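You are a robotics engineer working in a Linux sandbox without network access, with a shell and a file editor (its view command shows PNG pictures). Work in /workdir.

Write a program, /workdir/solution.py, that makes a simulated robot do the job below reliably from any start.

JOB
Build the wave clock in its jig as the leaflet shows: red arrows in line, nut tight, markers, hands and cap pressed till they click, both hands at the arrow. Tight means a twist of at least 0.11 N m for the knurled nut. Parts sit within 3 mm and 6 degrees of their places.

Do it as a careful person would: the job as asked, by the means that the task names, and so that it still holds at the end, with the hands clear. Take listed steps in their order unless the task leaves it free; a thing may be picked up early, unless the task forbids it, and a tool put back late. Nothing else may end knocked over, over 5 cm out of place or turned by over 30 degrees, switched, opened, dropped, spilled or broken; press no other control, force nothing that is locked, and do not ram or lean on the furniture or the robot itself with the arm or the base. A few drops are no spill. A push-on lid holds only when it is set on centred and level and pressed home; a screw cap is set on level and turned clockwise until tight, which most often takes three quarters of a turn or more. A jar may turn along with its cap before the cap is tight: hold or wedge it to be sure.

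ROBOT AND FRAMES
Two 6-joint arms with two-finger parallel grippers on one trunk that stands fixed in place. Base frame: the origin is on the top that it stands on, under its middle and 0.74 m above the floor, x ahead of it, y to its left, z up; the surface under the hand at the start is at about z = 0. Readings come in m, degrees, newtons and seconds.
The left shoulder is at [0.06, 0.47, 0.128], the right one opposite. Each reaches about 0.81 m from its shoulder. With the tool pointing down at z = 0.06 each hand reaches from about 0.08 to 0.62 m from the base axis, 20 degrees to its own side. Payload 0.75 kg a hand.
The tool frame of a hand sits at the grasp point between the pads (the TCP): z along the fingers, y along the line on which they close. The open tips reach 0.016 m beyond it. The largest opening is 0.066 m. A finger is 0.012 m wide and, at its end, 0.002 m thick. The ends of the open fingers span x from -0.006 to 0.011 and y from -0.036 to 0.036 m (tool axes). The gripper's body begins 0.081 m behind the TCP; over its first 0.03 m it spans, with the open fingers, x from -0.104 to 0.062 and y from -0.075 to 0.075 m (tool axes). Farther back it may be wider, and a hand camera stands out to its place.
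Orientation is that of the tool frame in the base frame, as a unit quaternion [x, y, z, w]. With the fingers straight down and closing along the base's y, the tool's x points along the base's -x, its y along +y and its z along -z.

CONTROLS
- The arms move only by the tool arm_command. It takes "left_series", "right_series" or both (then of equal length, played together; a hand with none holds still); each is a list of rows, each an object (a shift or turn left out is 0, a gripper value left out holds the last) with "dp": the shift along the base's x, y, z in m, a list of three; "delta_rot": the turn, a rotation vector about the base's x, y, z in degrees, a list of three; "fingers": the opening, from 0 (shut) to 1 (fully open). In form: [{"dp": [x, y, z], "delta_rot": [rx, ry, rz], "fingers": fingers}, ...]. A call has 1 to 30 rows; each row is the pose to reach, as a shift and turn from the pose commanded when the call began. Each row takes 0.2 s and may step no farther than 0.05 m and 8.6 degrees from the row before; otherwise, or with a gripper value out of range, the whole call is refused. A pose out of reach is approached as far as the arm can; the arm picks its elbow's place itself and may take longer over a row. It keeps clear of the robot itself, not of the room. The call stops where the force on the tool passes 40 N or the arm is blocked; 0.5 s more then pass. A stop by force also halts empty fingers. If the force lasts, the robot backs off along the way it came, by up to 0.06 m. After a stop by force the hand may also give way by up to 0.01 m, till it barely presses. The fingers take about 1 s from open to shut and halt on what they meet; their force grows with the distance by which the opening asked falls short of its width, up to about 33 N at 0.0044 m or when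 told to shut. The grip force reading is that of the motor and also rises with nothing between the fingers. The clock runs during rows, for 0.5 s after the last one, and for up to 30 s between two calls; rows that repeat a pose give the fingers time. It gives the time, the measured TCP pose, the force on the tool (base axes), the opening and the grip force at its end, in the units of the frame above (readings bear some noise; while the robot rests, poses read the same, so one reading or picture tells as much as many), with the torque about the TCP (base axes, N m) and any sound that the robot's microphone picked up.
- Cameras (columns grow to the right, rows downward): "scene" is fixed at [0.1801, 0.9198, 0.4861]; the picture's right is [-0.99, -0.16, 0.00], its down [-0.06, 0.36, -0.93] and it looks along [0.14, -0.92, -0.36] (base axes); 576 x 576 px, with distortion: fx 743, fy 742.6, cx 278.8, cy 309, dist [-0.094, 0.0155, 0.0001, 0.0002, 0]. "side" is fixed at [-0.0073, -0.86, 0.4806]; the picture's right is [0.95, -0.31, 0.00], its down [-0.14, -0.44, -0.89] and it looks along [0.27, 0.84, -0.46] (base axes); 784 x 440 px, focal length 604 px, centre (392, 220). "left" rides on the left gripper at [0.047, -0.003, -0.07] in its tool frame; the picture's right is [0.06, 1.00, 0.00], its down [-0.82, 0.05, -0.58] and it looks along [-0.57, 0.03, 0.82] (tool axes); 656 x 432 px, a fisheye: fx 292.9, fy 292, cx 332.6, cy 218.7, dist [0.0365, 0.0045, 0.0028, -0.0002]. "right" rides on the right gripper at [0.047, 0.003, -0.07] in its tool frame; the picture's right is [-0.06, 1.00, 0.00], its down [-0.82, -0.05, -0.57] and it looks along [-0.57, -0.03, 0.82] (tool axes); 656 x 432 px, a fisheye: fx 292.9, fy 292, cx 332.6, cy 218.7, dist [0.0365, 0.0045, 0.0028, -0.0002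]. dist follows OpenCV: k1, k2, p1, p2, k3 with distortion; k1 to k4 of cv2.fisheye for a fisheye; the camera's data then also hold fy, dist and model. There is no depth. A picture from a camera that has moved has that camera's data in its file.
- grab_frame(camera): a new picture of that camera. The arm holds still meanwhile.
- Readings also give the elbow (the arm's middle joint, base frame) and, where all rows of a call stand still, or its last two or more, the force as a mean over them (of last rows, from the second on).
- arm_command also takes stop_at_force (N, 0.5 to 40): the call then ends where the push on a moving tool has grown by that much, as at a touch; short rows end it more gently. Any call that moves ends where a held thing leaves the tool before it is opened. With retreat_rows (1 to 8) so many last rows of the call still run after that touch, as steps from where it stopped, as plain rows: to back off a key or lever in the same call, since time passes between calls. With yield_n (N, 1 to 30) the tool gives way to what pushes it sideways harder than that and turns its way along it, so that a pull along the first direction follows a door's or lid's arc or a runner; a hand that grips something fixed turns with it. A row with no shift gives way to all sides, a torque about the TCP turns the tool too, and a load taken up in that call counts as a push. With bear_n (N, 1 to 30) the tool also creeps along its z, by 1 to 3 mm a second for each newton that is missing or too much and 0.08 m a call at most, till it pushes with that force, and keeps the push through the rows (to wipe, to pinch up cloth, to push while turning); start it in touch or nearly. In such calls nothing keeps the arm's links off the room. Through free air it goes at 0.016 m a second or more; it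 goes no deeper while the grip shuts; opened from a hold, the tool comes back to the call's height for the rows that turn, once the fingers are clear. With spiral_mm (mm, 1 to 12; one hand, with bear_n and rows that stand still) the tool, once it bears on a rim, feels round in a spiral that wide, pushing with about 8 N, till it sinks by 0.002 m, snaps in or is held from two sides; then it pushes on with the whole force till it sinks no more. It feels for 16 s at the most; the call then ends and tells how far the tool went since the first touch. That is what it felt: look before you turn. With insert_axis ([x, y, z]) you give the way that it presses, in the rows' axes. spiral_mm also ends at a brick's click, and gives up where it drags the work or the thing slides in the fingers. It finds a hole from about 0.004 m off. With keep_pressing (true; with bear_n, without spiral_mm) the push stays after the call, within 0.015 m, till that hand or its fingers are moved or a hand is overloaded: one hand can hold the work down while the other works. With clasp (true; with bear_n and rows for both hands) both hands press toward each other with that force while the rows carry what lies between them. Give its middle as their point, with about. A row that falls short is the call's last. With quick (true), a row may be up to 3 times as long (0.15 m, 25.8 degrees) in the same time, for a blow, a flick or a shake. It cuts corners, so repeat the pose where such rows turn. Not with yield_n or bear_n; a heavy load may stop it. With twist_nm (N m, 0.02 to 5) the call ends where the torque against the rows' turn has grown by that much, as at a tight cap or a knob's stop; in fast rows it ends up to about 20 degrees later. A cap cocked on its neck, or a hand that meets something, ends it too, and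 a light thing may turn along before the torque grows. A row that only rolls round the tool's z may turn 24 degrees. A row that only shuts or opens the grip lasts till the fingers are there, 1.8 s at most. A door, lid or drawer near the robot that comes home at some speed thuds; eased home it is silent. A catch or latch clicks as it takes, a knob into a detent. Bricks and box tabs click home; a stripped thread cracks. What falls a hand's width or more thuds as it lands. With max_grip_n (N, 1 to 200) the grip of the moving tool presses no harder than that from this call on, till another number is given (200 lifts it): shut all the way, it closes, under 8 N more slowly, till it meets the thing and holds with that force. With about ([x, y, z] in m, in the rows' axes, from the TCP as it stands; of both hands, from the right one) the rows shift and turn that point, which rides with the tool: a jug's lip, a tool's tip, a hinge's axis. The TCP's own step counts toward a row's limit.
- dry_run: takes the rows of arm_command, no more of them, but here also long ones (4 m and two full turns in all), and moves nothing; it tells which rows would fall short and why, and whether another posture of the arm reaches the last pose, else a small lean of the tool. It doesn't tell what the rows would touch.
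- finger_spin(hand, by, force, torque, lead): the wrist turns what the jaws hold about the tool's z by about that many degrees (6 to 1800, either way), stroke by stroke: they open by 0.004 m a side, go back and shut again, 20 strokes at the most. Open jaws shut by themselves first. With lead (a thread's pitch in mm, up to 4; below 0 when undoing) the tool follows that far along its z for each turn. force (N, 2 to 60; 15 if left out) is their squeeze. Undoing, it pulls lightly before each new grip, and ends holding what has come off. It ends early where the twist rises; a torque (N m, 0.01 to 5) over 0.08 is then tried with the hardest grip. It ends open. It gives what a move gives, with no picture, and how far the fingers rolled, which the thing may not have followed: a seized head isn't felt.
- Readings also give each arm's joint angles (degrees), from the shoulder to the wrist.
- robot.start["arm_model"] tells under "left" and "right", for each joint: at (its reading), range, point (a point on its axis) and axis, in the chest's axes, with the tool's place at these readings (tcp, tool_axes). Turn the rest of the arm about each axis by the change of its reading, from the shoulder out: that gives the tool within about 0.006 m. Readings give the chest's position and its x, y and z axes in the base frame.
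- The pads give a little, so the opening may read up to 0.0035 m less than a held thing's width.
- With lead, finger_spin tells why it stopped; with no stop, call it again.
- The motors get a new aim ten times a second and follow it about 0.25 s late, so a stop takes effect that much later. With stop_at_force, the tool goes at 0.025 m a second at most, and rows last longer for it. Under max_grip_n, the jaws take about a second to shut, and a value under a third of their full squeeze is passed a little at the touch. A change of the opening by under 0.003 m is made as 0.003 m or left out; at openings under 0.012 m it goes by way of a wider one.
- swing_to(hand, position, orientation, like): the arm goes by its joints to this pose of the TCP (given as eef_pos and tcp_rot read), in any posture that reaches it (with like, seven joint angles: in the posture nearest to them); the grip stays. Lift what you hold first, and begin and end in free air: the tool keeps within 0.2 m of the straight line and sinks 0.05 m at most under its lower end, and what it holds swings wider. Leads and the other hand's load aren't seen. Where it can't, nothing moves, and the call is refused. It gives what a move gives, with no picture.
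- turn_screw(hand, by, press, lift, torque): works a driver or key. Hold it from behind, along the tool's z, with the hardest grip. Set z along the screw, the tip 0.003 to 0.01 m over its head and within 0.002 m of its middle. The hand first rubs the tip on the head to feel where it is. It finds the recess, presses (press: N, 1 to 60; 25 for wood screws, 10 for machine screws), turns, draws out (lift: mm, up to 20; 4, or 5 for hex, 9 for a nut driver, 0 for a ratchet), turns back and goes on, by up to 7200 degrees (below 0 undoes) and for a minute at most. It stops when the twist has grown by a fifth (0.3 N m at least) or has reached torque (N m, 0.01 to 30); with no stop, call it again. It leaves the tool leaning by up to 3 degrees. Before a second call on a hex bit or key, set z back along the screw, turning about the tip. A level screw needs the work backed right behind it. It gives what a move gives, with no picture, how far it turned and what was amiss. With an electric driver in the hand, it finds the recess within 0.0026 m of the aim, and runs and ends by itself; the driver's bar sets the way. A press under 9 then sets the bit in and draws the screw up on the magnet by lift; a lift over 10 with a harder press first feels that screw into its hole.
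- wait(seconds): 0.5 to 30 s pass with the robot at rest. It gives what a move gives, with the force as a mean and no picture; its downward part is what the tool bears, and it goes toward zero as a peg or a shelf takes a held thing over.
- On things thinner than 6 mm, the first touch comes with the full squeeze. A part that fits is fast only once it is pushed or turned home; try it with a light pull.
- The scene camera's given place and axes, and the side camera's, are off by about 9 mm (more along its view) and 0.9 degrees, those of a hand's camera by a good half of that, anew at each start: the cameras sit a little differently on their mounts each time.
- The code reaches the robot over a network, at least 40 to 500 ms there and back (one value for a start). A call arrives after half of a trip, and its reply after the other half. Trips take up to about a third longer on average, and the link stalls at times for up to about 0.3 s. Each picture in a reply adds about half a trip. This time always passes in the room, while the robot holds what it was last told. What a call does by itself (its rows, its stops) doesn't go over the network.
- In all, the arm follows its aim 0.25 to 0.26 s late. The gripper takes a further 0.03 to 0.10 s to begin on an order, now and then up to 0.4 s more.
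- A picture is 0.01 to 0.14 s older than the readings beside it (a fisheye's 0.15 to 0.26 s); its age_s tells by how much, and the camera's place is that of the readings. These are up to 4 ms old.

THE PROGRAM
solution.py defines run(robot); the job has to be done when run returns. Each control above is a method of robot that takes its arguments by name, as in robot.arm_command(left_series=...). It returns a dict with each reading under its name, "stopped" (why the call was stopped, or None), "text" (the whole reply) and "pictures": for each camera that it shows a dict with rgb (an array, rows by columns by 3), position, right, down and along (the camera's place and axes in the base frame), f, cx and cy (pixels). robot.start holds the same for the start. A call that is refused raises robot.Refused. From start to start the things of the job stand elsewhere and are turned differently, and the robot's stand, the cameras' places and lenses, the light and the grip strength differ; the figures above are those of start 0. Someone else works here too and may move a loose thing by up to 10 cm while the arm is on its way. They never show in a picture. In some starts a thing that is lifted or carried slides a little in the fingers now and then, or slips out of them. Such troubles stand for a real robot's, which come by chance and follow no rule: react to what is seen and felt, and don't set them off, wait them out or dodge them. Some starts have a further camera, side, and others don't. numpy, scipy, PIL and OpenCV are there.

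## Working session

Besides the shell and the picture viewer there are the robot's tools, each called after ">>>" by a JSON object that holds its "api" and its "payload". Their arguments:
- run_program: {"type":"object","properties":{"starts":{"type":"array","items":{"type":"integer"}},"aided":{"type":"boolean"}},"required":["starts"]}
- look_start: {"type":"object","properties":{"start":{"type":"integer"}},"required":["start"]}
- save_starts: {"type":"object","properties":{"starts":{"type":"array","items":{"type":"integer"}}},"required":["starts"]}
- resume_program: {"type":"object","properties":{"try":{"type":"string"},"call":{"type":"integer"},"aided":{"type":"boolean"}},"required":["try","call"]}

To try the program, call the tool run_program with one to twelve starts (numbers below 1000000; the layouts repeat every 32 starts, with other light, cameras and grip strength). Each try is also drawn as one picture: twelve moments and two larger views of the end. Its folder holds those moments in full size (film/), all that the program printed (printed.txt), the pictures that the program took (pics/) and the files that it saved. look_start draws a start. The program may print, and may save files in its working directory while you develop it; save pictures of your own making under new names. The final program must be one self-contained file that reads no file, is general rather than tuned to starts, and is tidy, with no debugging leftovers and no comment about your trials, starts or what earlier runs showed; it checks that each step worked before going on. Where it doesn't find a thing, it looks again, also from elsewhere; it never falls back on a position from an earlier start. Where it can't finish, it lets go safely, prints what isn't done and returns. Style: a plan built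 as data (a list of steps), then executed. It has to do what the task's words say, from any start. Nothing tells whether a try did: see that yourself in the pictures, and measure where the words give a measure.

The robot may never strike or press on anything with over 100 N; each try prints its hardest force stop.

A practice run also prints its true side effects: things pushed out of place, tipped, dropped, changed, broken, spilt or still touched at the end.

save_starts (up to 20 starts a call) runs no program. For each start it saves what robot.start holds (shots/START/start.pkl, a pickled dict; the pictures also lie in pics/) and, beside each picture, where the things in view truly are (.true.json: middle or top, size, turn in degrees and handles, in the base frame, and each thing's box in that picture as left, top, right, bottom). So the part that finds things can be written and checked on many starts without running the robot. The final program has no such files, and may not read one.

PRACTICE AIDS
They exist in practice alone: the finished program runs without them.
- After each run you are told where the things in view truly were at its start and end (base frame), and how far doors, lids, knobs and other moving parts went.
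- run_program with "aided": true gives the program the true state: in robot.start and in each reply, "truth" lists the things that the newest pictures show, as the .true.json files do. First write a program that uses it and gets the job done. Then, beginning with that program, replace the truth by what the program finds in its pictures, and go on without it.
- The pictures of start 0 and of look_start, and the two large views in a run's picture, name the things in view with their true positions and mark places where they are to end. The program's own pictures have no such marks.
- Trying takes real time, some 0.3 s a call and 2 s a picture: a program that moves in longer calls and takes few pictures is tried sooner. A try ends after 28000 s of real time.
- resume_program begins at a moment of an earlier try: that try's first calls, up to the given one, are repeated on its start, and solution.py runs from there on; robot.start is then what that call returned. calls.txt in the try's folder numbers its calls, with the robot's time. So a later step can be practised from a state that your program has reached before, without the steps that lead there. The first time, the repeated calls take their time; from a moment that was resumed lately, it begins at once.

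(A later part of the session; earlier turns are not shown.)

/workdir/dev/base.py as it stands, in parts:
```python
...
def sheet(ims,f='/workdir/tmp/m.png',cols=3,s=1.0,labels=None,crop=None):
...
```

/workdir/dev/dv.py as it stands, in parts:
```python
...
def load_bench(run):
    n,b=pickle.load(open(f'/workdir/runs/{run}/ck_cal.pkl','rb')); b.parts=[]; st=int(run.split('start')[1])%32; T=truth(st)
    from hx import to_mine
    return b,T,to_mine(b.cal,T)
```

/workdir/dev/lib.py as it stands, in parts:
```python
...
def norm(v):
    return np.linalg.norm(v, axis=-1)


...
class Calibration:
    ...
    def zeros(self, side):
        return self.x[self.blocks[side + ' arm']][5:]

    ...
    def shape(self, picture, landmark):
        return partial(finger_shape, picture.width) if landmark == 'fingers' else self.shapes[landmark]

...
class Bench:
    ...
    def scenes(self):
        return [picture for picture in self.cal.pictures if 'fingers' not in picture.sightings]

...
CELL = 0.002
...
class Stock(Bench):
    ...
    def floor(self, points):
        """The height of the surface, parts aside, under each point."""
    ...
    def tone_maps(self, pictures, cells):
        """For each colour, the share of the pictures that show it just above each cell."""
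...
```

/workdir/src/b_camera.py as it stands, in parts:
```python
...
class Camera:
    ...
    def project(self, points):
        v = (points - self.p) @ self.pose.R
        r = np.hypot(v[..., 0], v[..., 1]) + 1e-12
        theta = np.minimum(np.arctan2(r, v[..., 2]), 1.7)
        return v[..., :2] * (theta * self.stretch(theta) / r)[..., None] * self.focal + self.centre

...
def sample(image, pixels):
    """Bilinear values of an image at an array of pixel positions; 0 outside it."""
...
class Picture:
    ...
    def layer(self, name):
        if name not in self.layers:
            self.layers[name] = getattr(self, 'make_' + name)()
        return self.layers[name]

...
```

```bash
cd /workdir; cat src/h_*.py src/i_*.py
```

```text
# ---------------------------------------------------------------- the workplace

CRUISE = 0.115
TABLE = Solid(Pose([0.3, 0, -0.1]), 3, 3, 0.1)
STAND_SIZE = 0.15
REST = {side: Pose([0.27, SHOULDER[side][1] * 0.95, 0.22], DOWN) for side in SIDES}
VIEWS = [(-22, 0, 0), (10, 70, -20), (5, -70, 20), (25, 0, 35), (-10, 100, 40), (20, -20, -40), (-10, -100, -30), (-35, 0, 30), (35, 0, 0), (0, 150, 0), (-40, 0, -30)]


@dataclass(eq=False)
class Part:
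    """A part on the bench or in the clock. Until it has been examined its pose is only a rough place."""
    kind: Kind
    pose: Pose
    fitted: bool = False

    def solids(self):
        if self.kind is MOVEMENT:
            return [Solid(self.pose, 0.056, 0.056, 0.016), Solid(self.pose, 0.008, None, 0.032), Solid(self.pose, 0.005, None, 0.0545),
                    Solid(self.pose @ level([0.039, 0, 0]), 0.022, 0.018, 0.002)]
        solids = [Solid(self.pose, self.kind.width, None, self.kind.height)]
        if self.kind in (HOUR, MINUTE):
            length, breadth = self.kind.solids[1].max(0)[:2]
            solids.append(Solid(self.pose @ level([length / 2, 0, 0]), length, 2 * breadth, 0.0015))
        return solids


class Bench:
    """What is known of the workplace, and how the arms get about in it."""

    def __init__(self, robot):
        self.robot, self.cal = robot, Calibration()
        self.arms = {side: Arm(robot, side, self.cal) for side in SIDES}
        self.left, self.right = self.arms.values()
        self.leaflet, self.stand, self.dial, self.parts = None, None, None, []

    def landmark(self, name):
        return self.cal.landmark(name)

    def tall_solids(self):
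        foot, length = (self.leaflet, LEAFLET_LENGTH + 0.04) if self.leaflet else (level([0.48, 0.04, 0]), 0.66)
        return TRUNK + PEDESTALS + [Solid(foot @ Pose(X * 0.005, turn(Y * 30)), 0.02, length, 0.31)]

    def solids(self, without=()):
        """All that a hand could run into, the table included."""
        solids = [TABLE] + [solid for part in self.parts if part not in without for solid in part.solids()]
        if 'jig' in self.cal.homes:
            jig = self.landmark('jig')
            solids += [Solid(jig, 2 * JIG_RADIUS, None, JIG_FLOOR), Solid(jig @ level([0.008, 0, 0]), 0.096, 0.08, POCKET_FLOOR),
                       Solid(jig, 2 * POCKET_OUTER, 2 * POCKET_OUTER, POCKET_TOP), Solid(jig @ level([0.12, 0, 0]), 0.06, 2 * TAB_HALF, JIG_FLOOR)]
            solids += [pillar(jig(post), 0.012, POST_TOP) for post in POSTS]
        solids += [Solid(self.landmark(name), *size) for name, size in BOARDS.items() if name in self.cal.homes]
        if 'tray' in self.cal.homes:
            solids += [Solid(self.landmark('tray') @ level([x, -0.025, 0]), 0.008, 0.034, BAR_TOP) for x in (-0.09, -0.03, 0.03)]
        if self.stand:
            solids.append(self.stand)
        if self.dial and 'dial' not in without:
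            solids.append(Solid(self.dial @ level(-Z * DIAL_THICKNESS), 2 * DIAL_RADIUS, None, DIAL_THICKNESS))
        return solids

    def headroom(self, arm, pose):
        """How far an arm with its tool at this pose stays from the tall things and from itself; negative if it cannot get there."""
        q = arm.joints(pose)
        if not in_range(q):
            return -1.0
        hand, tall = pose(hand_points(0.04)[::3]), self.tall_solids()
        centres, radii = limb_balls(self.cal, arm.side, q)
        upper_arm = np.vstack([SHOULDER[arm.side] + np.outer([0, 0.5], centres[0] - SHOULDER[arm.side]), centres[:3]])
        return min(gap(tall, hand), gap(tall + [TABLE], centres[3:], radii[3:]), norm(hand[:, None] - upper_arm).min() - 0.045)

    def route(self, arm, goal, height=CRUISE, start=None):
        """Waypoints up to a height, across and down to the goal, that keep clear of the tall things; None if there are none."""
        start = start or arm.pose
        least = min(0.015, self.headroom(arm, goal) - 0.003, max(self.headroom(arm, start), 0) - 0.003)
        for level_z, detour in itertools.product((height, height + 0.06), (None, 0.34, 0.26)):
            up, over = (pose.shifted(Z * max(0, level_z - pose.p[2])) for pose in (start, goal))
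            stops = [up, over, goal]
            if detour:
                first, last, shoulder = arm.joints(up), arm.joints(over), SHOULDER[arm.side]
                if first is None or last is None:
                    continue
                middle = self.cal.tool(arm.side, (first + last) / 2)
                outward = heading(np.clip(bearing(middle.p - shoulder) * SENSE[arm.side], -70, 65) * SENSE[arm.side])
                stops.insert(1, Pose(shoulder * [1, 1, 0] + detour * outward + Z * max(up.p[2], over.p[2]), middle.R))
            stops = [b for a, b in zip([start] + stops, stops) if norm(b.p - a.p) > 0.002 or norm(turn_of(b.R @ a.R.T)) > 1] or [goal]
            ways = [arm.way(a, b) for a, b in zip([start] + stops, stops)]
            if None not in ways and all(self.headroom(arm, pose) > least for pose in sum(ways, [])[2::2]):
                return stops
        return None

    def travel(self, arm, goal, height=CRUISE, alone=True, **options):
        """Takes an arm to the goal by a clear route, after sending the other arm out of the way."""
        other = self.left if arm is self.right else self.right
        if alone and abs(other.pose.p[1] - goal.p[1]) < 0.4 and norm(other.pose.p - REST[other.side].p) > 0.03:
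            self.travel(other, REST[other.side], alone=False)
        stops = self.route(arm, goal, height)
        if stops is None:
            raise Setback(f'the {arm.side} arm has no clear way to {goal.p.round(3)}')
        arm.go(*stops, **options)

    def viewpoints(self, arm, target, distance, views=VIEWS):
        """Tool poses, clear of everything, from which an arm's camera sees the target."""
        for pitch, roll, yaw in views:
            pose = arm.view_of(target, distance, pitch, roll, yaw)
            if self.headroom(arm, pose) > 0.025 and gap(self.solids(), pose(hand_points(FULL_OPENING))) > 0.025 and self.route(arm, pose):
                yield pose

    def looks(self, arm, target, distance, views=VIEWS):
        """Pictures of the target from one viewpoint after the other, for as long as more are asked for."""
        for pose in self.viewpoints(arm, target, distance, views):
            self.travel(arm, pose, opening=FULL_OPENING, rest=2)
            yield arm.look()

    def view(self, picture):
        return picture, self.cal.camera(picture)

    def learn_fingers(self, arm):
        """Places the camera against the fingers."""
        self.travel(arm, REST[arm.side].turned(Y * 15).shifted(X * 0.05), alone=False, opening=FULL_OPENING)
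        for opening in (0.018, FULL_OPENING):
            arm.fingers(opening, 5)
            self.cal.absorb(arm.look(), ['fingers'])

    def find_landmark(self, arm, name, around, allowed):
        """Looks about a place until the landmark's edges are found, and enters it into the calibration."""
        around = np.array([*around, 0.02])
        for picture in self.looks(arm, around, 0.35, [(-8, 0, 0)] + VIEWS):
            pose, score = spot_landmark(self.cal, [picture], name, allowed)
            if score < 0.45:
                continue
            shape = partial(board_shape, name) if name in BOARDS else dial_shape if name == 'dial' else jig_shape
            if name not in BOARDS:
                plain = partial(dial_shape, hours=(), centre=False) if name == 'dial' else partial(jig_shape, turned=False)
                pose = fit_shape(plain, pose, (20, 20, 0.01, 0.01, 0.01, 0.01), [self.view(picture)], 0.02).pose
                yaw = spot_arrow(self.cal, [picture], pose.p + Z * JIG_FLOOR * (name == 'jig'), 0.07 if name == 'dial' else 0.13)
                if yaw is None:
                    continue
                pose = level(pose.p, yaw)
            fit = fit_shape(shape, pose, (15, 15, 8, 2, 2, 5), [self.view(picture)], 0.015 if name in BOARDS else 0.008)
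            if fit.support > 0.4 and fit.count > 35:
                self.cal.add_landmark(name, shape, level([*fit.pose.p[:2], pose.p[2]], fit.pose.yaw))
                self.cal.absorb(picture, [name], 14)
                return picture
        raise Setback(f'the {name} was not found')

    def tour(self, arm, target, count):
        """Calibrates an arm on pictures of the landmarks from several sides."""
        for picture in itertools.islice(self.looks(arm, target, 0.2), count):
            self.cal.absorb(picture, self.landmarks())
            picture.forget()

    def landmarks(self):
        return [name for name in self.cal.homes if isinstance(name, str)]

    def find_leaflet(self):
        """The leaflet's foot is the first pale edge beyond the jig."""
        jig = self.landmark('jig').p
        pose, score = spot_landmark(self.cal, self.scenes(), 'leaflet', lambda cells: cells[..., 0] > jig[0] + JIG_RADIUS)
        self.leaflet = pose if score > 0.5 else self.leaflet

    def scenes(self):
        return [picture for picture in self.cal.pictures if 'fingers' not in picture.sightings]

    def calibrate(self):
        """Finds the dial, the jig, the rack and the tray, and calibrates both arms on them."""
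        def within(x, y):
            return lambda cells: (cells[..., 0] > x[0]) & (cells[..., 0] < x[1]) & (cells[..., 1] > y[0]) & (cells[..., 1] < y[1])

        for arm in self.arms.values():
            self.learn_fingers(arm)
        self.find_landmark(self.left, 'dial', (0.27, 0.31), within((0.03, 0.52), (0.14, 0.52)))
        self.tour(self.left, self.landmark('dial').p, 5)
        self.find_landmark(self.left, 'jig', (0.3, 0.05), within((0.12, 0.48), (-0.1, 0.22)))
        self.find_leaflet()
        self.tour(self.left, self.landmark('jig').p + Z * 0.02, 6)
        self.find_leaflet()
        self.find_landmark(self.right, 'tray', (0.36, -0.2), within((0.3, 0.62), (-0.4, -0.03)))
        self.find_landmark(self.right, 'rack', (0.26, -0.19), within((0.08, self.landmark('tray').p[0] - 0.08), (-0.4, -0.03)))
        boards = (self.landmark('rack').p + self.landmark('tray').p) / 2
        for picture in itertools.islice(self.looks(self.right, boards, 0.2), 5):
            self.cal.absorb(picture, list(BOARDS))
        self.tour(self.right, self.landmark('rack').p, 2)
        self.tour(self.right, self.landmark('jig').p + Z * 0.02, 5)
        for picture in self.scenes():
            self.cal.absorb(picture, self.landmarks())
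            picture.forget()
        self.cal.solve(self.cal.pictures)
        self.find_leaflet()
        self.dial = self.landmark('dial')
        self.stand = pillar(self.dial.p * [1, 1, 0], STAND_SIZE, STAND_HEIGHT)


# ---------------------------------------------------------------- finding the parts

CELL = 0.002


def likeness(kind, pose, views):
    """How much more of a part's colour the views show inside its outline than around it."""
    scores = []
    for picture, camera in views:
        hulls = [cv2.convexHull(camera.project(pose(solid)).astype(np.float32))[:, 0] for solid in kind.solids[:1 if kind is MOVEMENT else None]]
        corner = np.vstack(hulls).min(0).round() - 10
        width, height = np.minimum(np.vstack(hulls).max(0) - corner + 10, 700).astype(int)
        inside = np.zeros((height, width), np.uint8)
        for hull in hulls:
            cv2.fillConvexPoly(inside, ((hull - corner) * 16).round().astype(np.int32), 1, cv2.LINE_8, 4)
        away = cv2.distanceTransform(1 - inside, cv2.DIST_L2, 3)
        pixels = np.dstack(np.meshgrid(np.arange(width), np.arange(height))) + corner
        tone, clear = sample(picture.layer(kind.tone), pixels), sample(picture.layer('clear'), pixels) > 0.99
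        inner, ring = clear & (inside > 0), clear & (away > 1.2) & (away < 5)
        if inner.sum() > 20 and ring.sum() > 20:
            scores.append(tone[inner].mean() - tone[ring].mean())
    return float(np.mean(scores)) if scores else 0.0


def footprint(kind, yaw):
    """A filter that answers to a part's shape, seen from above, in a map of its colour."""
    solids = kind.solids[:2 if kind in (HOUR, MINUTE) else 1]
    reach = int(max(norm(solid[:, :2]).max() for solid in solids) / CELL) + 6
    inside = np.zeros((2 * reach + 1,) * 2, np.uint8)
    for solid in solids:
        cv2.fillConvexPoly(inside, cv2.convexHull(((level([0, 0, 0], yaw)(solid)[:, 1::-1] / CELL + reach) * 16).astype(np.int32)), 1, cv2.LINE_8, 4)
    away = cv2.distanceTransform(1 - inside, cv2.DIST_L2, 3)
    ring = (away > 1.5) & (away < 4)
    return (inside / inside.sum() - ring / ring.sum()).astype(np.float32)


def attitudes_at_rest(kind, yaw):
    """The ways in which a part can lie."""
    if kind is MOVEMENT:
        return [turn(Z * (yaw + k)) for k in (0, 90, 180, 270)]
    if kind in POINTED:
        return [turn(Z * yaw), turn(Z * yaw) @ turn(X * 180) @ turn(Y * -np.degrees(0.0065 / kind.solids[1][:, 0].max()))]
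    tilts = {LARGE: (45, 90), SMALL: (53, 90), CAP: (90,), NUT: (90,)}.get(kind, ())
    return [np.eye(3)] + [turn(X * 180)] * bool(kind.peg) + [turn(Z * k) @ turn(Y * tilt) for tilt in tilts for k in range(0, 360 if kind.peg else 180, 45)]


class Stock(Bench):
    """The bench with its loose parts."""

    def floor(self, points):
        """The height of the surface, parts aside, under each point."""
        jig = self.landmark('jig')
        tops = [Solid(jig, 2 * JIG_RADIUS, None, JIG_FLOOR), Solid(jig @ level([0.008, 0, 0]), 0.096, 0.08, POCKET_FLOOR)]
        tops += [Solid(self.landmark(name), *size) for name, size in BOARDS.items()]
        if self.dial and self.dial.tilt < 3:
            tops.append(pillar(self.dial.p * [1, 1, 0], 2 * DIAL_RADIUS, self.dial.p[2]))
        flat = np.reshape(points, (-1, 3)) * [1, 1, 0] + Z * 0.003
        return np.max([(top.distance(flat) < 0) * 2 * top.half[2] for top in tops], axis=0).reshape(np.shape(points)[:-1])

    def on_board(self, name, point):
        return Solid(self.landmark(name), *BOARDS[name]).distance(point[None] * [1, 1, 0] + Z * 0.003)[0] < 0

    def best_views(self, pictures, point, count=3):
        """The nearest views of a point that differ in direction."""
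        chosen = []
        for picture, camera in sorted(map(self.view, pictures), key=lambda view: norm(view[1].p - point)):
            around = camera.project(point + 0.008 * heading(np.arange(0, 360, 90.0)))
            sight = unit(camera.p - point)
            if sample(picture.layer('clear'), around).min() > 0.99 and sight[2] > 0.45 and all(angle_between(sight, c.p - point) > 10 for _, c in chosen):
                chosen.append((picture, camera))
        return chosen[:count]

    def examine(self, kind, place, yaw, pictures, known=None):
        """The pose in which a part of this kind best explains the pictures of a place, and how well, from 0 to 1."""
        place = np.array([*place[:2], self.floor(place)])
        views = self.best_views(pictures, place + Z * 0.008)
        if not views:
            return 0.0, None
        starts = [kind.resting(place, R) for R in attitudes_at_rest(kind, yaw)]
        if self.on_board('tray', place):
            starts.append(level([*place[:2], BAR_TOP], yaw))
        holes = list(self.landmark('rack')(RACK_HOLES)) + [self.dial(dial_hole(hour)) for hour in HOURS]
        starts += [Pose(hole) for hole in holes if kind.peg and norm((hole - place)[:2]) < 0.006]
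        starts = sorted(starts, key=lambda start: -likeness(kind, start, views))[:7] + [known] * bool(known)
        best = (0.0, None)
        for start in starts:
            upright = abs(start.R[2, 2]) > 0.99
            fit = fit_part(kind, start, (4, 4, 0.15, 0.3, 0.3, 15 if kind in POINTED or not upright else 0.01), views, 0.005)
            best = max(best, ((fit.support + likeness(kind, fit.pose, views)) / 2 + 0.02 * upright, fit.pose), key=lambda pair: pair[0])
        return best

    def tone_maps(self, pictures, cells):
        """For each colour, the share of the pictures that show it just above each cell."""
        cells = cells + Z * (self.floor(cells) + 0.006)[..., None]
        totals, count = {kind.tone: np.zeros(cells.shape[:2], np.float32) for kind in KIT}, np.zeros(cells.shape[:2], np.float32)
        for picture, camera in map(self.view, pictures):
            pixels, sight = camera.project(cells), camera.p - cells
            weight = sample(picture.layer('clear'), pixels) * (sight[..., 2] > 0.55 * norm(sight)) * (norm(sight) < 0.45)
            count += weight
            for tone, total in totals.items():
                total += weight * sample(picture.layer(tone), pixels)
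        flat = cells.reshape(-1, 3)
        taken = np.min([solid.distance(flat) for solid in TRUNK + PEDESTALS], axis=0) < 0.002
        if self.leaflet:
            x, y, _ = self.leaflet.inverse()(flat).T
            taken |= (x > -0.005) & (np.abs(y) < LEAFLET_LENGTH / 2 + 0.02)
        return {tone: total / np.maximum(count, 1) * ~taken.reshape(count.shape) for tone, total in totals.items()}

    def take_stock(self, pictures, centre=(0.3, 0.0), radius=0.62):
        """Brings the list of loose parts within a radius of a centre up to date with the pictures."""
        def within(part):
            return not part.fitted and norm(part.pose.p[:2] - centre[:2]) < radius

        def blank(part):
            for solid in part.solids():
                near = norm(cells[..., :2] - solid.foot.p[:2]) < 2 * norm(solid.half) + 0.01
                points = cells[near] + Z * solid.foot(Z * solid.half)[2]
                for tones in maps.values():
                    tones[near] *= solid.distance(points) > 0.0025

        xs, ys = (np.arange(max(c - radius - 0.03, low), min(c + radius + 0.03, high), CELL) for c, low, high in zip(centre, (-0.1, -0.62), (0.74, 0.56)))
        cells = np.stack(np.meshgrid(xs, ys, [0], indexing='ij'), -1)[:, :, 0]
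        maps, former = self.tone_maps(pictures, cells), [part for part in self.parts if within(part)]
        self.parts = [part for part in self.parts if not within(part)]
        for part in former:
            score, pose = self.examine(part.kind, part.kind.middle(part.pose), part.pose.yaw, pictures, part.pose)
            if score > 0.45 or pose is None:
                part.pose = pose or part.pose
                self.parts.append(part)
        for part in self.parts:
            blank(part)
        for kind, count in KIT.items():
            yaws = range(0, 90, 10) if kind is MOVEMENT else range(0, 360, 6) if kind in POINTED else [0]
            if sum(part.kind is kind for part in self.parts) >= count and radius > 0.3:
                continue
            answers = np.array([cv2.filter2D(maps[kind.tone], -1, footprint(kind, yaw), borderType=cv2.BORDER_CONSTANT) for yaw in yaws])
            peaks = answers.max(0) * (norm(cells[..., :2] - centre[:2]) < radius)
            for _ in range(count + 4):
                at = np.unravel_index(peaks.argmax(), peaks.shape)
                if peaks[at] < 0.28 or sum(part.kind is kind for part in self.parts) >= count:
                    break
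                peaks *= norm(cells - cells[at]) > 0.9 * kind.width
                score, pose = self.examine(kind, cells[at], yaws[answers[:, at[0], at[1]].argmax()], pictures)
                if DEBUG: print('   ', kind.name, cells[at][:2].round(3), answers[:, at[0], at[1]].max().round(2), round(score, 2))
                if score > 0.45 and all(norm(kind.middle(pose) - part.kind.middle(part.pose)) > 0.008 for part in self.parts):
                    self.parts.append(Part(kind, pose))
                    blank(self.parts[-1])


DEBUG = False
```

```bash
cd /workdir; cat dev/hx.py dev/dv.py dev/s2.py solution.py; cat build.sh
```

```text
# practice harness
import sys,time,pickle,os
from lib import *
import lib
class Rec:
    def __init__(s,r,n=0): s.r=r; s.start=r.start; s.n=n; s.Refused=r.Refused; s.f=open('replies.txt','w')
    def __getattr__(s,name):
        def f(**k):
            o=getattr(s.r,name)(**k); s.n+=1
            if name!='grab_frame':
                opts={a:b for a,b in k.items() if 'series' not in a}; s.f.write(f'#{s.n} {name} {opts} {[len(b) for a,b in k.items() if "series" in a]}\n{o["text"]}\n'); s.f.flush()
            return o
        return f
def save(name,robot,state,arms):
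    for a in arms.values(): a.robot=None
    for p in arms['left'].cal.pictures: p.forget()
    pickle.dump((robot.n,state),open(f'ck_{name}.pkl','wb'))
    for a in arms.values(): a.robot=robot
    print('checkpoint',name,'call',robot.n)
def load(path,robot):
    n,state=pickle.load(open(path,'rb')); return Rec(robot,n),state
TOUR=[(0.2,-22,0,0),(0.2,10,70,-20),(0.2,5,-70,20),(0.18,25,0,35),(0.2,-10,100,40),(0.17,20,-20,-40)]
def calibrate(A,cal):
    L,R=A['left'],A['right']
    for a in A.values():
        a.go(Pose([0.33,SHOULDER[a.side][1]*0.9,0.24],attitude(0,-15,0)),opening=0.066,rest=2)
        for w in (0.066,0.018):
            a.fingers(w,5); cal.absorb(a.look(),['fingers'])
        a.fingers(0.066,2)
    def first(p,kind,region):
        pose,sc=spot_landmark(cal,[p],kind,lambda c:(c[...,0]>region[0])&(c[...,0]<region[1])&(c[...,1]>region[2])&(c[...,1]<region[3]))
        if kind in BOARDS: cal.add_landmark(kind,partial(board_shape,kind),pose); cal.absorb(p,[kind]); return
        pose=fit_shape(partial(dial_shape,hours=(),centre=False) if kind=='dial' else partial(jig_shape,turned=False),pose,(20,20,.01,.01,.01,.01),[(p,cal.camera(p))],0.02).pose
        yaw=spot_arrow(cal,[p],pose.p+Z*0.006*(kind=='jig'),0.07 if kind=='dial' else 0.13); print(kind,sc,pose.p,yaw)
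        cal.add_landmark(kind,dial_shape if kind=='dial' else jig_shape,level(pose.p,yaw)); cal.absorb(p,[kind],8)
    def tour(a,T,names,views):
        for v in views:
            g=a.view_of(T,*v)
            if g.p[2]<0.11: g=g.shifted(Z*(0.11-g.p[2]))
            if g.p[0]>0.45 or g([-0.1,0,-0.08])[0]>0.56 or norm(g.p[:2])<0.22 or a.way(a.pose,g) is None: continue
            a.go(g,rest=2); p=a.look(); cal.absorb(p,names); p.forget()
    L.go(L.view_of(np.array([0.27,0.31,0.04]),0.33,-5),rest=2); first(L.look(),'dial',(0.05,0.5,0.15,0.5))
    tour(L,cal.landmark('dial').p,['dial'],TOUR)
    L.go(L.view_of(np.array([0.29,0.05,0.02]),0.35,-5),rest=2); first(L.look(),'jig',(0.1,0.5,-0.1,0.2))
    tour(L,cal.landmark('jig').p+Z*0.02,['jig','dial'],TOUR)
    L.go(Pose([0.27,0.33,0.2],attitude(-30)))
    R.go(R.view_of(np.array([0.3,-0.19,0.01]),0.37,-10),rest=2); p=R.look(); first(p,'rack',(0.1,0.45,-0.4,-0.05)); first(p,'tray',(cal.landmark('rack').p[0]+0.06,0.6,-0.4,-0.05))
    tour(R,(cal.landmark('rack').p+cal.landmark('tray').p)/2,['rack','tray'],TOUR)
    tour(R,cal.landmark('rack').p,['rack','tray','jig'],TOUR[:3])
    tour(R,cal.landmark('jig').p+Z*0.02,['rack','tray','jig'],TOUR)
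    for p in cal.pictures:
        if 'fingers' not in p.sightings: cal.absorb(p,['rack','tray','jig','dial']); p.forget()
    cal.solve(cal.pictures)
def to_mine(cal,T):
    tr={t['name']:np.array(t['centre']) for t in T}; tray=cal.landmark('tray')
    a=np.array([tr[k][:2] for k in('poured clock dial','rubber washer','brass washer','knurled nut')]); b=np.array([cal.landmark('dial').p[:2]]+[tray([x,-.025,0])[:2] for x in(-.09,-.03,.03)])
    A,B=a-a.mean(0),b-b.mean(0); yaw=np.degrees(np.arctan2((A[:,0]*B[:,1]-A[:,1]*B[:,0]).sum(),(A*B).sum())); P=level([0,0,0],yaw); P.p[:2]=b.mean(0)-P(np.r_[a.mean(0),0])[:2]; return P
def mm(v): return (np.asarray(v)*1000).round(1).tolist()
def note(o):
    skip=('left_','right_','chest','clock','left joints','right joints','truth')
    return [l for l in o['text'].split('\n') if l and not l.startswith(skip)]

TIP=0.0156
def resume(path,robot):
    robot,state=load(path,robot)
    for a in state[1].values(): a.robot=robot; a.read(robot.start)
    return robot,state
def st(a,tag,goal): print(tag,mm(a.pose.p-goal.p),turn_of(a.pose.R@goal.R.T).round(1),'F',a.force,'w',a.width,a.reply[a.side+'_grip_force'],[t[:130] for t in note(a.reply)] or '')

def hold(low,pitch=0,delta=0):
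    """part pose in the tool frame; the lowest tip corner is `low` above the part's origin"""
    R=attitude(delta,pitch); x0=0.002+pitch*1e-4; up=low+(0.0086-x0)*np.sin(np.radians(max(pitch,0)))
    return Pose(Z*up-R@[x0,0,TIP],R).inverse()
def pick(a,part,H,width,tag,lift=0.03,grip=200):
    g=part@H.inverse(); a.go(Pose([*g.p[:2],max(a.pose.p[2],0.1)],g.R),opening=min(0.066,width+0.014)); a.go(g.shifted(Z*0.02),step=0.025); a.settle(g.shifted(Z*0.02),0.001,0.002)
    a.go(g,step=0.007); a.settle(g,0.0008,0.0006); st(a,tag+' down',g); a.fingers(0,6,max_grip_n=grip); st(a,tag+' shut',g); H=a.pose.inverse()@part
    a.go(g.shifted(Z*lift),step=0.01,rest=2); return H
def inhand(a,kind,H,pics,tag,sig=(2,.3,.7,.3,2,2)):
    p=a.look(); cam=a.cal.camera(p).at(a.cal.mount(a.side)); f=fit_part(kind,H,sig,[(p,cam)]); pics[tag]=(p,cam,kind,f.pose)
    print(tag,'in hand',mm(f.pose.p-H.p),turn_of(f.pose.R@H.R.T).round(1),'sup %.2f'%f.support,f.count); return f.pose
def seen(a,kind,pose,pics,tag,sig=(2,2,.01,.01,.01,3)):
    p=a.look(); cam=a.cal.camera(p); f=fit_part(kind,pose,sig,[(p,cam)]); pics[tag]=(p,cam,kind,f.pose)
    print(tag,'seen',mm(f.pose.p-pose.p),turn_of(f.pose.R@pose.R.T).round(1),'sup %.2f'%f.support,f.count); return f.pose
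def dump(pics):
    from dv import crop,sheet
    if pics: sheet([crop(p,c,k,f,*((150,1) if k in(MOVEMENT,HOUR,MINUTE) else (75,2))) for p,c,k,f in pics.values()],'/workdir/tmp/m.png',cols=4,labels=list(pics))
def inhand2(a,kind,H,pics,tag,sig=(3,.3,4,.3,3,.5)):
    p=a.look(); cam=a.cal.camera(p).at(a.cal.mount(a.side))
    f=max((fit_part(kind,H.shifted(Z*dz),sig,[(p,cam)]) for dz in (0,.005)),key=lambda f:f.count); f=fit_part(kind,f.pose,sig,[(p,cam)],0.002); pics[tag]=(p,cam,kind,f.pose)
    print(tag,'in hand',mm(f.pose.p-H.p),turn_of(f.pose.R@H.R.T).round(1),'sup %.2f'%f.support,f.count,f.sigma.round(2)); return f.pose
from lib import *
import lib, pickle, json, time
from base import sheet, start
np.set_printoptions(precision=3,suppress=True,linewidth=190)
def truth(st): return json.load(open(f'/workdir/shots/{st}/pics/000_scene.true.json'))['things']
def draw_shape(p,cam,shape,pose,s=1):
    im=cv2.resize(p.rgb,None,fx=s,fy=s,interpolation=cv2.INTER_CUBIC)
    for o,_ in shown_sets(shape,pose,p,cam):
        for u in cam.project(pose(o.points)): cv2.circle(im,tuple(((u+.5)*s-.5).round().astype(int).tolist()),0,(255,0,0))
    e=shape_edges(shape,pose,p,cam,2)
    for u in e.pixels: cv2.circle(im,tuple(((u+.5)*s-.5).round().astype(int).tolist()),0,(0,255,255))
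    return im
def report(cal):
    for n,b in cal.blocks.items():
        if n in cal.homes: l=cal.landmark(n); print(n,(l.p*1000).round(1),round(l.yaw,2),cal.agreement(n,cal.pictures))
        else: print(n,cal.x[b].round(2))
def crop(p,cam,kind,pose,r=40,s=4,gam=0.7):
    c=cam.project(pose([[0,0,kind.height/2]]))[0].round().astype(int); im=cv2.getRectSubPix(p.rgb,(2*r+1,2*r+1),(float(c[0]),float(c[1])))
    im=cv2.resize(((im/255.)**gam*255).astype(np.uint8),None,fx=s,fy=s,interpolation=cv2.INTER_CUBIC)
    for u in silhouette(kind.solids,pose,cam)[1]: cv2.circle(im,tuple(((u-c+r+.5)*s-.5).round().astype(int).tolist()),1 if s>2 else 0,(255,0,255),-1)
    return im
def load_bench(run):
    n,b=pickle.load(open(f'/workdir/runs/{run}/ck_cal.pkl','rb')); b.parts=[]; st=int(run.split('start')[1])%32; T=truth(st)
    from hx import to_mine
    return b,T,to_mine(b.cal,T)
from dv import *
import sys
lib.DEBUG=len(sys.argv)>1
names={'clock movement':MOVEMENT,'rubber washer':RUBBER,'brass washer':BRASS,'knurled nut':NUT,'large hour marker':LARGE,'small hour marker':SMALL}
ims=[];lab=[]
for run in sys.argv[1:] or ('019_start28','019_start6','019_start19','019_start4'):
    b,T,F=load_bench(run); b.__class__=Stock; t=time.time(); P=b.survey+b.scenes(); b.take_stock(P); print(run,'%.1f s'%(time.time()-t),{k.name:sum(p.kind is k for p in b.parts) for k in KIT if sum(p.kind is k for p in b.parts)!=KIT[k]})
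    out=[]
    for t in T:
        if t['name'] not in names: continue
        k=names[t['name']]; c=F(t['centre']); C=[p for p in b.parts if p.kind is k]
        def cen(p): v=np.vstack(k.solids); return p.pose((v.min(0)+v.max(0))/2)
        if not C: out.append(k.name+' MISSING'); continue
        p=min(C,key=lambda p:norm(cen(p)-c)); e=(cen(p)-c)*1000
        if norm(e)>1.6 or abs(p.pose.tilt-t['tilt'])>5 or (k is MOVEMENT and abs(wrap(p.pose.yaw-t['yaw']-90))>2): out.append(f"{k.name} {c[:2].round(3)} e={e.round(1)} tilt {p.pose.tilt:.0f}/{t['tilt']} yaw {p.pose.yaw:.0f}/{t['yaw']}")
    print('  '+'\n  '.join(out))
    for p in b.parts:
        if p.kind in (CAP,HOUR,MINUTE) or p.pose.tilt>10 or p.pose.p[2]>0.03:
            v=b.best_views(P,p.pose.p+Z*.005)[0]; ims.append(crop(*v,p.kind,p.pose,*((100,1) if p.kind in POINTED else (25,4)))[:200,:200]); lab.append('%s %d z%.1f'%(p.kind.name[:5],p.pose.tilt,p.pose.p[2]*1000))
    for p in P: p.forget()
sheet(ims,cols=7,labels=lab)
import sys; sys.path.insert(0,'/workdir/dev')
from hx import *
def run(robot):
    robot=Rec(robot); b=Bench(robot); t=time.process_time()
    b.calibrate(); cal=b.cal
    print('cpu %.0f'%(time.process_time()-t),'calls',robot.n,[(n,mm(cal.landmark(n).p[:2]),round(cal.landmark(n).yaw,1),'%d/%d'%cal.agreement(n,cal.pictures)) for n in b.landmarks()],'leaf',b.leaflet and (mm(b.leaflet.p),round(b.leaflet.yaw)))
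    P=[]
    for arm,x,y in ((b.right,.1,-.03),(b.right,.06,-.2),(b.right,.2,-.36),(b.right,.38,-.38),(b.right,.56,-.3),(b.right,.4,-.08),(b.left,.14,.08)):
        n=0
        for p in itertools.islice(b.looks(arm,np.array([x,y,0]),0.28,[(-8,0,0),(0,80,0),(0,-80,0)]+VIEWS),2): P.append(p); n+=1
        if n<2: print('views',x,y,n)
    b.travel(b.left,REST['left'])
    b.robot=None; b.survey=P
    for p in P: p.forget()
    save('cal',robot,b,b.arms)
cat /workdir/src/[a-z]_*.py > /workdir/dev/lib.py
```

```bash
cd /workdir; sh build.sh; cd dev; python s2.py 019_start28 2>&1 | head -90
```

```text
    clock movement [ 0.322 -0.42 ] 0.8 0.81
    minute hand [-0.088  0.424] 0.66 0.08
    minute hand [-0.082  0.436] 0.63 0.02
    minute hand [-0.054  0.484] 0.63 0.07
    minute hand [ 0.7   -0.082] 0.59 0.22
    minute hand [ 0.692 -0.148] 0.58 0.18
    hour hand [-0.088  0.422] 0.65 0.2
    hour hand [-0.044  0.422] 0.64 0.16
    hour hand [-0.072  0.452] 0.64 0.02
    hour hand [ 0.7   -0.082] 0.59 0.17
    hour hand [ 0.204 -0.606] 0.59 0.0
    rubber washer [ 0.212 -0.608] 0.68 0.27
    rubber washer [ 0.424 -0.606] 0.56 0.31
    rubber washer [ 0.34  -0.608] 0.55 0.26
    rubber washer [ 0.262 -0.61 ] 0.51 0.22
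    rubber washer [-0.082  0.426] 0.51 0.18
    brass washer [ 0.036 -0.078] 0.55 0.37
    brass washer [ 0.146 -0.226] 0.5 0.34
    brass washer [ 0.428 -0.202] 0.46 0.82
    knurled nut [ 0.438 -0.262] 0.58 0.81
    red cap [0.386 0.05 ] 0.82 0.52
    large marker [ 0.036 -0.078] 0.61 0.59
    large marker [ 0.146 -0.226] 0.61 0.53
    large marker [ 0.166 -0.282] 0.57 0.64
    large marker [ 0.154 -0.066] 0.49 0.8
    small marker [ 0.206 -0.288] 0.63 0.81
    small marker [ 0.244 -0.296] 0.6 0.76
    small marker [ 0.212 -0.25 ] 0.6 0.73
    small marker [-0.088  0.422] 0.6 0.16
    small marker [ 0.252 -0.258] 0.6 0.83
    small marker [0.34 0.03] 0.59 0.67
    small marker [ 0.206 -0.606] 0.58 0.0
    small marker [-0.044  0.422] 0.58 0.18
    small marker [-0.054  0.482] 0.57 0.07
    small marker [ 0.164 -0.51 ] 0.56 0.32
    small marker [-0.044 -0.422] 0.55 0.2
    small marker [ 0.306 -0.214] 0.54 0.64
019_start28 8.2 s {'minute hand': 0, 'hour hand': 0, 'rubber washer': 0, 'small marker': 6}
  rubber washer MISSING
  large marker [ 0.038 -0.08 ] e=[ 0.2 -0.8  0. ] tilt 45/0 yaw 179/33.0
  small marker [ 0.129 -0.021] e=[209.7  51.4   5.5] tilt 0/0 yaw 0/-53.0
  small marker [ 0.309 -0.114] e=[ -5.2 -98.8  -1.5] tilt 90/0 yaw 155/105.0
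```

View /workdir/tmp/m.png

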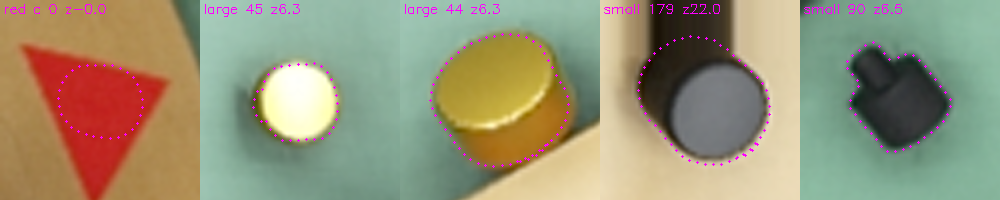

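```bash
cd /workdir/dev; cat > s3.py <<'E'
from dv import *
import sys
ims=[]
for run in sys.argv[1:]:
    b,T,F=load_bench(run); b.__class__=Stock; P=b.survey+b.scenes()
    xs,ys=np.arange(-0.1,0.74,CELL),np.arange(-0.62,0.56,CELL)
    cells=np.stack(np.meshgrid(xs,ys,[0],indexing='ij'),-1)[:,:,0]
    m=b.tone_maps(P,cells)
    c=cells+Z*(b.floor(cells)+0.004)[...,None]
    best=np.zeros(cells.shape[:2]); rgb=np.zeros(cells.shape[:2]+(3,),np.uint8)
    for p,cam in map(b.view,P):
        px=cam.project(c); s=cam.p-c; w=sample(p.layer('clear'),px)*(s[...,2]/norm(s))**2/norm(s)
        k=w>best; best[k]=w[k]; rgb[k]=sample(p.rgb,px)[k]
    a=(np.dstack([m['red']+m['gold'],m['gold']+m['steel']*.5,m['black']+m['steel']*.5]).clip(0,1)*255).astype(np.uint8)
    ims+=[rgb[::-1,::-1].copy(),a[::-1,::-1].copy()]
sheet(ims,cols=2)
E
python s3.py 019_start28 019_start6
```

```text
(no output)
```

View /workdir/tmp/m.png

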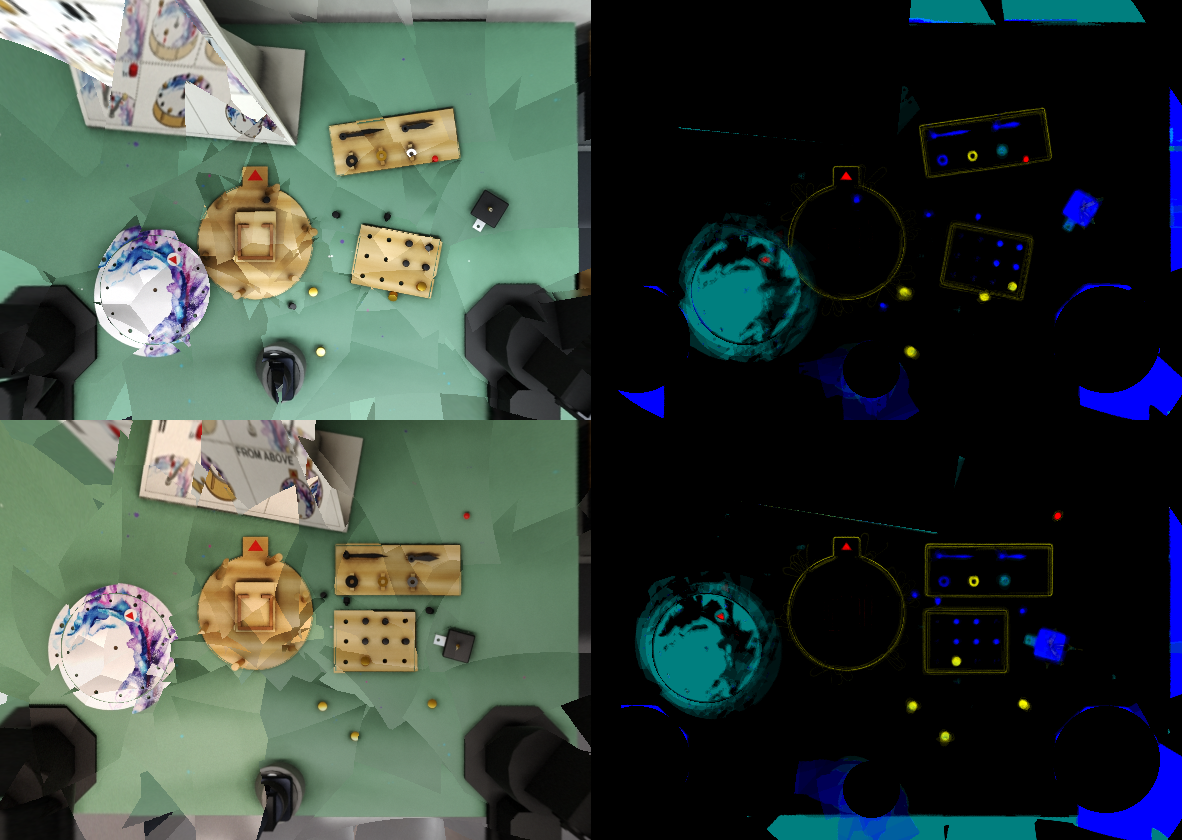

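```bash
cd /workdir; cat runs/015_start7/solution.py; cat tmp/e017.py; cat dev/feas.py
```

```text
import sys; sys.path.insert(0,'/workdir/dev')
from hx import *
def seat_movement(a,seat,H,side,tag):
    Hi=H.inverse(); corner=np.array([-.028,.028*side,0]); inward=-unit(corner); c=seat(corner); way=seat.R@inward
    axis=np.cross(way,Z); T=5.5
    tilted=seat.turned(axis*T,c)
    p1=tilted.shifted(way*0.003+Z*0.0025)
    a.go(p1.shifted(Z*0.008)@Hi,step=0.02); a.settle(p1.shifted(Z*0.008)@Hi,0.0007)
    a.go(p1@Hi,step=0.003,free=False); st(a,tag+' corner',p1@Hi)
    at=H(corner); P=[]
    for k in (.3,.6,1,1): P.append(a.yielding(tilted.shifted(way*0.003*(1-k)+Z*0.0025)@Hi,-way*1.5*k-Z*0.5*k,at))
    a.follow(P,free=False); st(a,tag+' slid',tilted.shifted(Z*0.0025)@Hi); P=[]
    for k in (.2,.4,.6,.8,1,1): P.append(a.yielding(seat.turned(axis*T*(1-k),c).shifted(Z*0.0025*(1-k))@Hi,-way*1.5-Z*(0.5+3*k),H.p))
    a.follow(P,free=False); st(a,tag+' flat',seat@Hi)
def run(robot):
    robot,(cal,A,F,T)=resume('/workdir/runs/009_start7/ck_cal2.pkl',robot); L,R=A['left'],A['right']; pics={}
    try:
        jig=cal.landmark('jig'); tray=cal.landmark('tray')
        M=F@level(np.array(T[0]['centre'])*[1,1,0],T[0]['yaw']+90)@level([-.011,0,0])
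        R.go(Pose([0.28,-0.15,0.17],attitude(50))); R.go(R.view_of(M.p,0.2),rest=2,opening=0.066); M=seen(R,MOVEMENT,M,pics,'mov')
        H=hold(0.0075,12,90)
        H=pick(R,M,H,0.056,'mov',0.08)
        seat=jig@level([0,0,.03]); g=seat@H.inverse(); R.go(g.shifted(Z*0.03),rest=2); H=inhand2(R,MOVEMENT,H,pics,'mov over')
        for err,yaw,side in (([0,0,0],0,1),([1.5,0,0],0,1),([0,-1.5,0],2,1),([-1.5,1,0],-2,-1),([0,0,0],0,-1)):
            s2=seat.shifted(np.array(err)*MM).turned(Z*yaw); seat_movement(R,s2,H,side,f'{err}{yaw}'); print('   true miss',mm((R.pose@H).p-seat.p),turn_of((R.pose@H).R@seat.R.T).round(1))
            if err!=[0,0,0] or side==1:
                R.go(R.pose.shifted(Z*0.015),step=0.005,free=False,rest=2); H=inhand2(R,MOVEMENT,H,pics,f'after{err}')
        R.go(R.pose,free=False); R.fingers(0.066,3); R.go(g.shifted(Z*0.06),step=0.02,rest=2)
        M=seen(R,MOVEMENT,seat,pics,'mov set',(2,2,2,1,1,3))
        save('mov',robot,(cal,A,F,T,M),A)
    finally: dump(pics)
import sys; sys.path.insert(0,'/workdir/dev')
from hx import *
from dv import draw_shape,sheet
def touch(a,g,force=4,tag=''):
    P=[g.shifted(Z*h) for h in (0.004,0.002,0)]+[a.yielding(g,-Z*force*k,[0,0,.015]) for k in (.3,.6,1)]
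    a.follow(P,free=False,rest=3); st(a,tag+' touch',g)
def run(robot):
    robot,(cal,A,F,T,M)=resume('/workdir/runs/015_start7/ck_mov2.pkl',robot); L,R=A['left'],A['right']; pics={}; ims=[]
    try:
        jig=cal.landmark('jig'); tray=cal.landmark('tray'); seat=jig@level([0,0,.03]); M=level(M.p*[1,1,0]+Z*.03,M.yaw)
        W=tray@level([-.09,-.025,.016]); W=level(W.p,tray.yaw+100); H=hold(-0.004,12)
        R.go(Pose([.36,-.1,.15],attitude(20)))
        H=pick(R,W,H,0.024,'rubber',0.07,6)
        g=level(M([0,0,.032]),60)@H.inverse(); R.go(g.shifted(Z*0.034),rest=2); H=inhand(R,RUBBER,H,pics,'rubber over',(2,.3,2,.3,2,.01)); g=level(M([0,0,.021]),60)@H.inverse()
        R.settle(g.shifted(Z*0.041),0.0006); R.go(g,step=0.005,free=False); st(R,'thread',g)
        R.fingers(0.034,3); t=level(M([0,0,.019]),60)@hold(0,12).inverse(); R.go(t.shifted(Z*0.025)); R.fingers(0.013,4,max_grip_n=200); touch(R,t,4,'tamp')
        R.go(t.shifted(Z*0.07),step=0.02,rest=2); seen(R,RUBBER,level(M([0,0,.016])),pics,'rubber set',(2,2,2,.01,.01,.01))
        R.go(Pose([.3,-.2,.2],attitude(40)),opening=0.066)
        save('rubber',robot,(cal,A,F,T,M),A)
        D=cal.landmark('dial'); beta=70
        for roll in (90,-90):
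            g=Pose(D.p*[1,1,0]+0.092*heading(beta)+Z*0.0665,attitude(beta+180,80,roll)); print(roll,L.joints(g))
            if L.reaches(g): break
        way=heading(beta+180.); pre=g.shifted(-way*0.055)
        L.go(pre.shifted(Z*0.12),opening=0.066); st(L,'high',pre.shifted(Z*0.12)); L.go(pre.shifted(Z*0.03)); L.settle(pre.shifted(Z*0.03),0.001); L.go(pre,step=0.01); L.settle(pre,0.001); st(L,'pre',pre)
        ims.append(L.look().rgb); ims.append(robot.grab_frame(camera='scene')['pictures']['scene']['rgb'])
        L.go(g,step=0.01,free=False); st(L,'in',g); ims.append(L.look().rgb)
        L.fingers(0,8); st(L,'shut',g); ims.append(L.look().rgb)
        up=g.shifted(Z*0.07); L.go(up,step=0.01); L.settle(up,0.001); st(L,'up',up)
        ims.append(robot.grab_frame(camera='scene')['pictures']['scene']['rgb'])
        H=g.inverse()@level(D.p*[1,1,0]+Z*(0.0665+0.003),D.yaw).turned(np.cross(Z,way)*10,g.p)
        save('dial_held',robot,(cal,A,F,T,M,H),A)
    finally: sheet([cv2.resize(i,(560,400)) for i in ims],cols=3)
from dv import *
L=pickle.load(open('../tmp/lay.pkl','rb')); cal=Calibration()
def jig_solids(J): return [pillar(J.p,0.23,0.006),Solid(J@level([0.0,0,0]),0.1,0.08,0.036)]+[pillar(J(0.1*heading(-15+60.*k)),0.012,0.049) for k in range(6)]
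def ok(pose,solids,w,wd=True):
    q=cal.joints('left',pose,wd)
    if not in_range(q): return -1
    pts=pose(hand_points(w)); c,r=limb_balls(cal,'left',q)
    return min(gap(solids,pts),gap(solids[:6],c,r),c[:,2].min()-0.042+0.0, pts[:,2].min()+0.007)
for st,(j,d,a) in enumerate(L):
    J=level(j); D=level(d*[1,1,0]+Z*0.043,a); seat=level(j+Z*0.052)
    leaf=Solid(Pose([j[0]+0.16+0.005,0.05,0],turn(Y*30)),0.01,0.62,0.3)
    S=TRUNK+PEDESTALS[:2]+[leaf,pillar(d*[1,1,0],0.11,0.04)]+jig_solids(J); res=[]
    for psi in (0,15,-15,30,-30,45,-45):
      for beta in range(-90,270,5):
        for roll in (90,-90):
          for wd in (True,False):
            g=Pose(D.p+0.092*heading(beta)+Z*0.0235,attitude(beta+180+psi,80,roll)); way=heading(beta+180.+psi)
            c1=ok(g,S,0.066,wd)
            if c1<0.008: continue
            c1=min(c1,ok(g.shifted(-way*0.05),S,0.066,wd))
            if c1<0.008: continue
            b2=beta-a; w2=heading(b2+180.+psi); tilt=seat.turned(np.cross(Z,w2)*6.5).shifted(Z*0.0115)
            h=Pose(tilt(0.092*heading(b2)),attitude(b2+180+psi,90-6.5,roll))
            c2=min(ok(h,S,0.066,wd),ok(h.shifted(-w2*0.05),S,0.066,wd))
            if c2>0.006: res.append((abs(psi),beta,psi,wd,round(min(c1,c2)*1000)))
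    print(st,'d',-a,len(res),'wd-only',sum(r[3] for r in res),sorted(set(r[1:3] for r in res if r[3] and r[0]==min(x[0] for x in res if x[3]))),'| up',sorted(set(r[1:3] for r in res if not r[3]))[:3])
```

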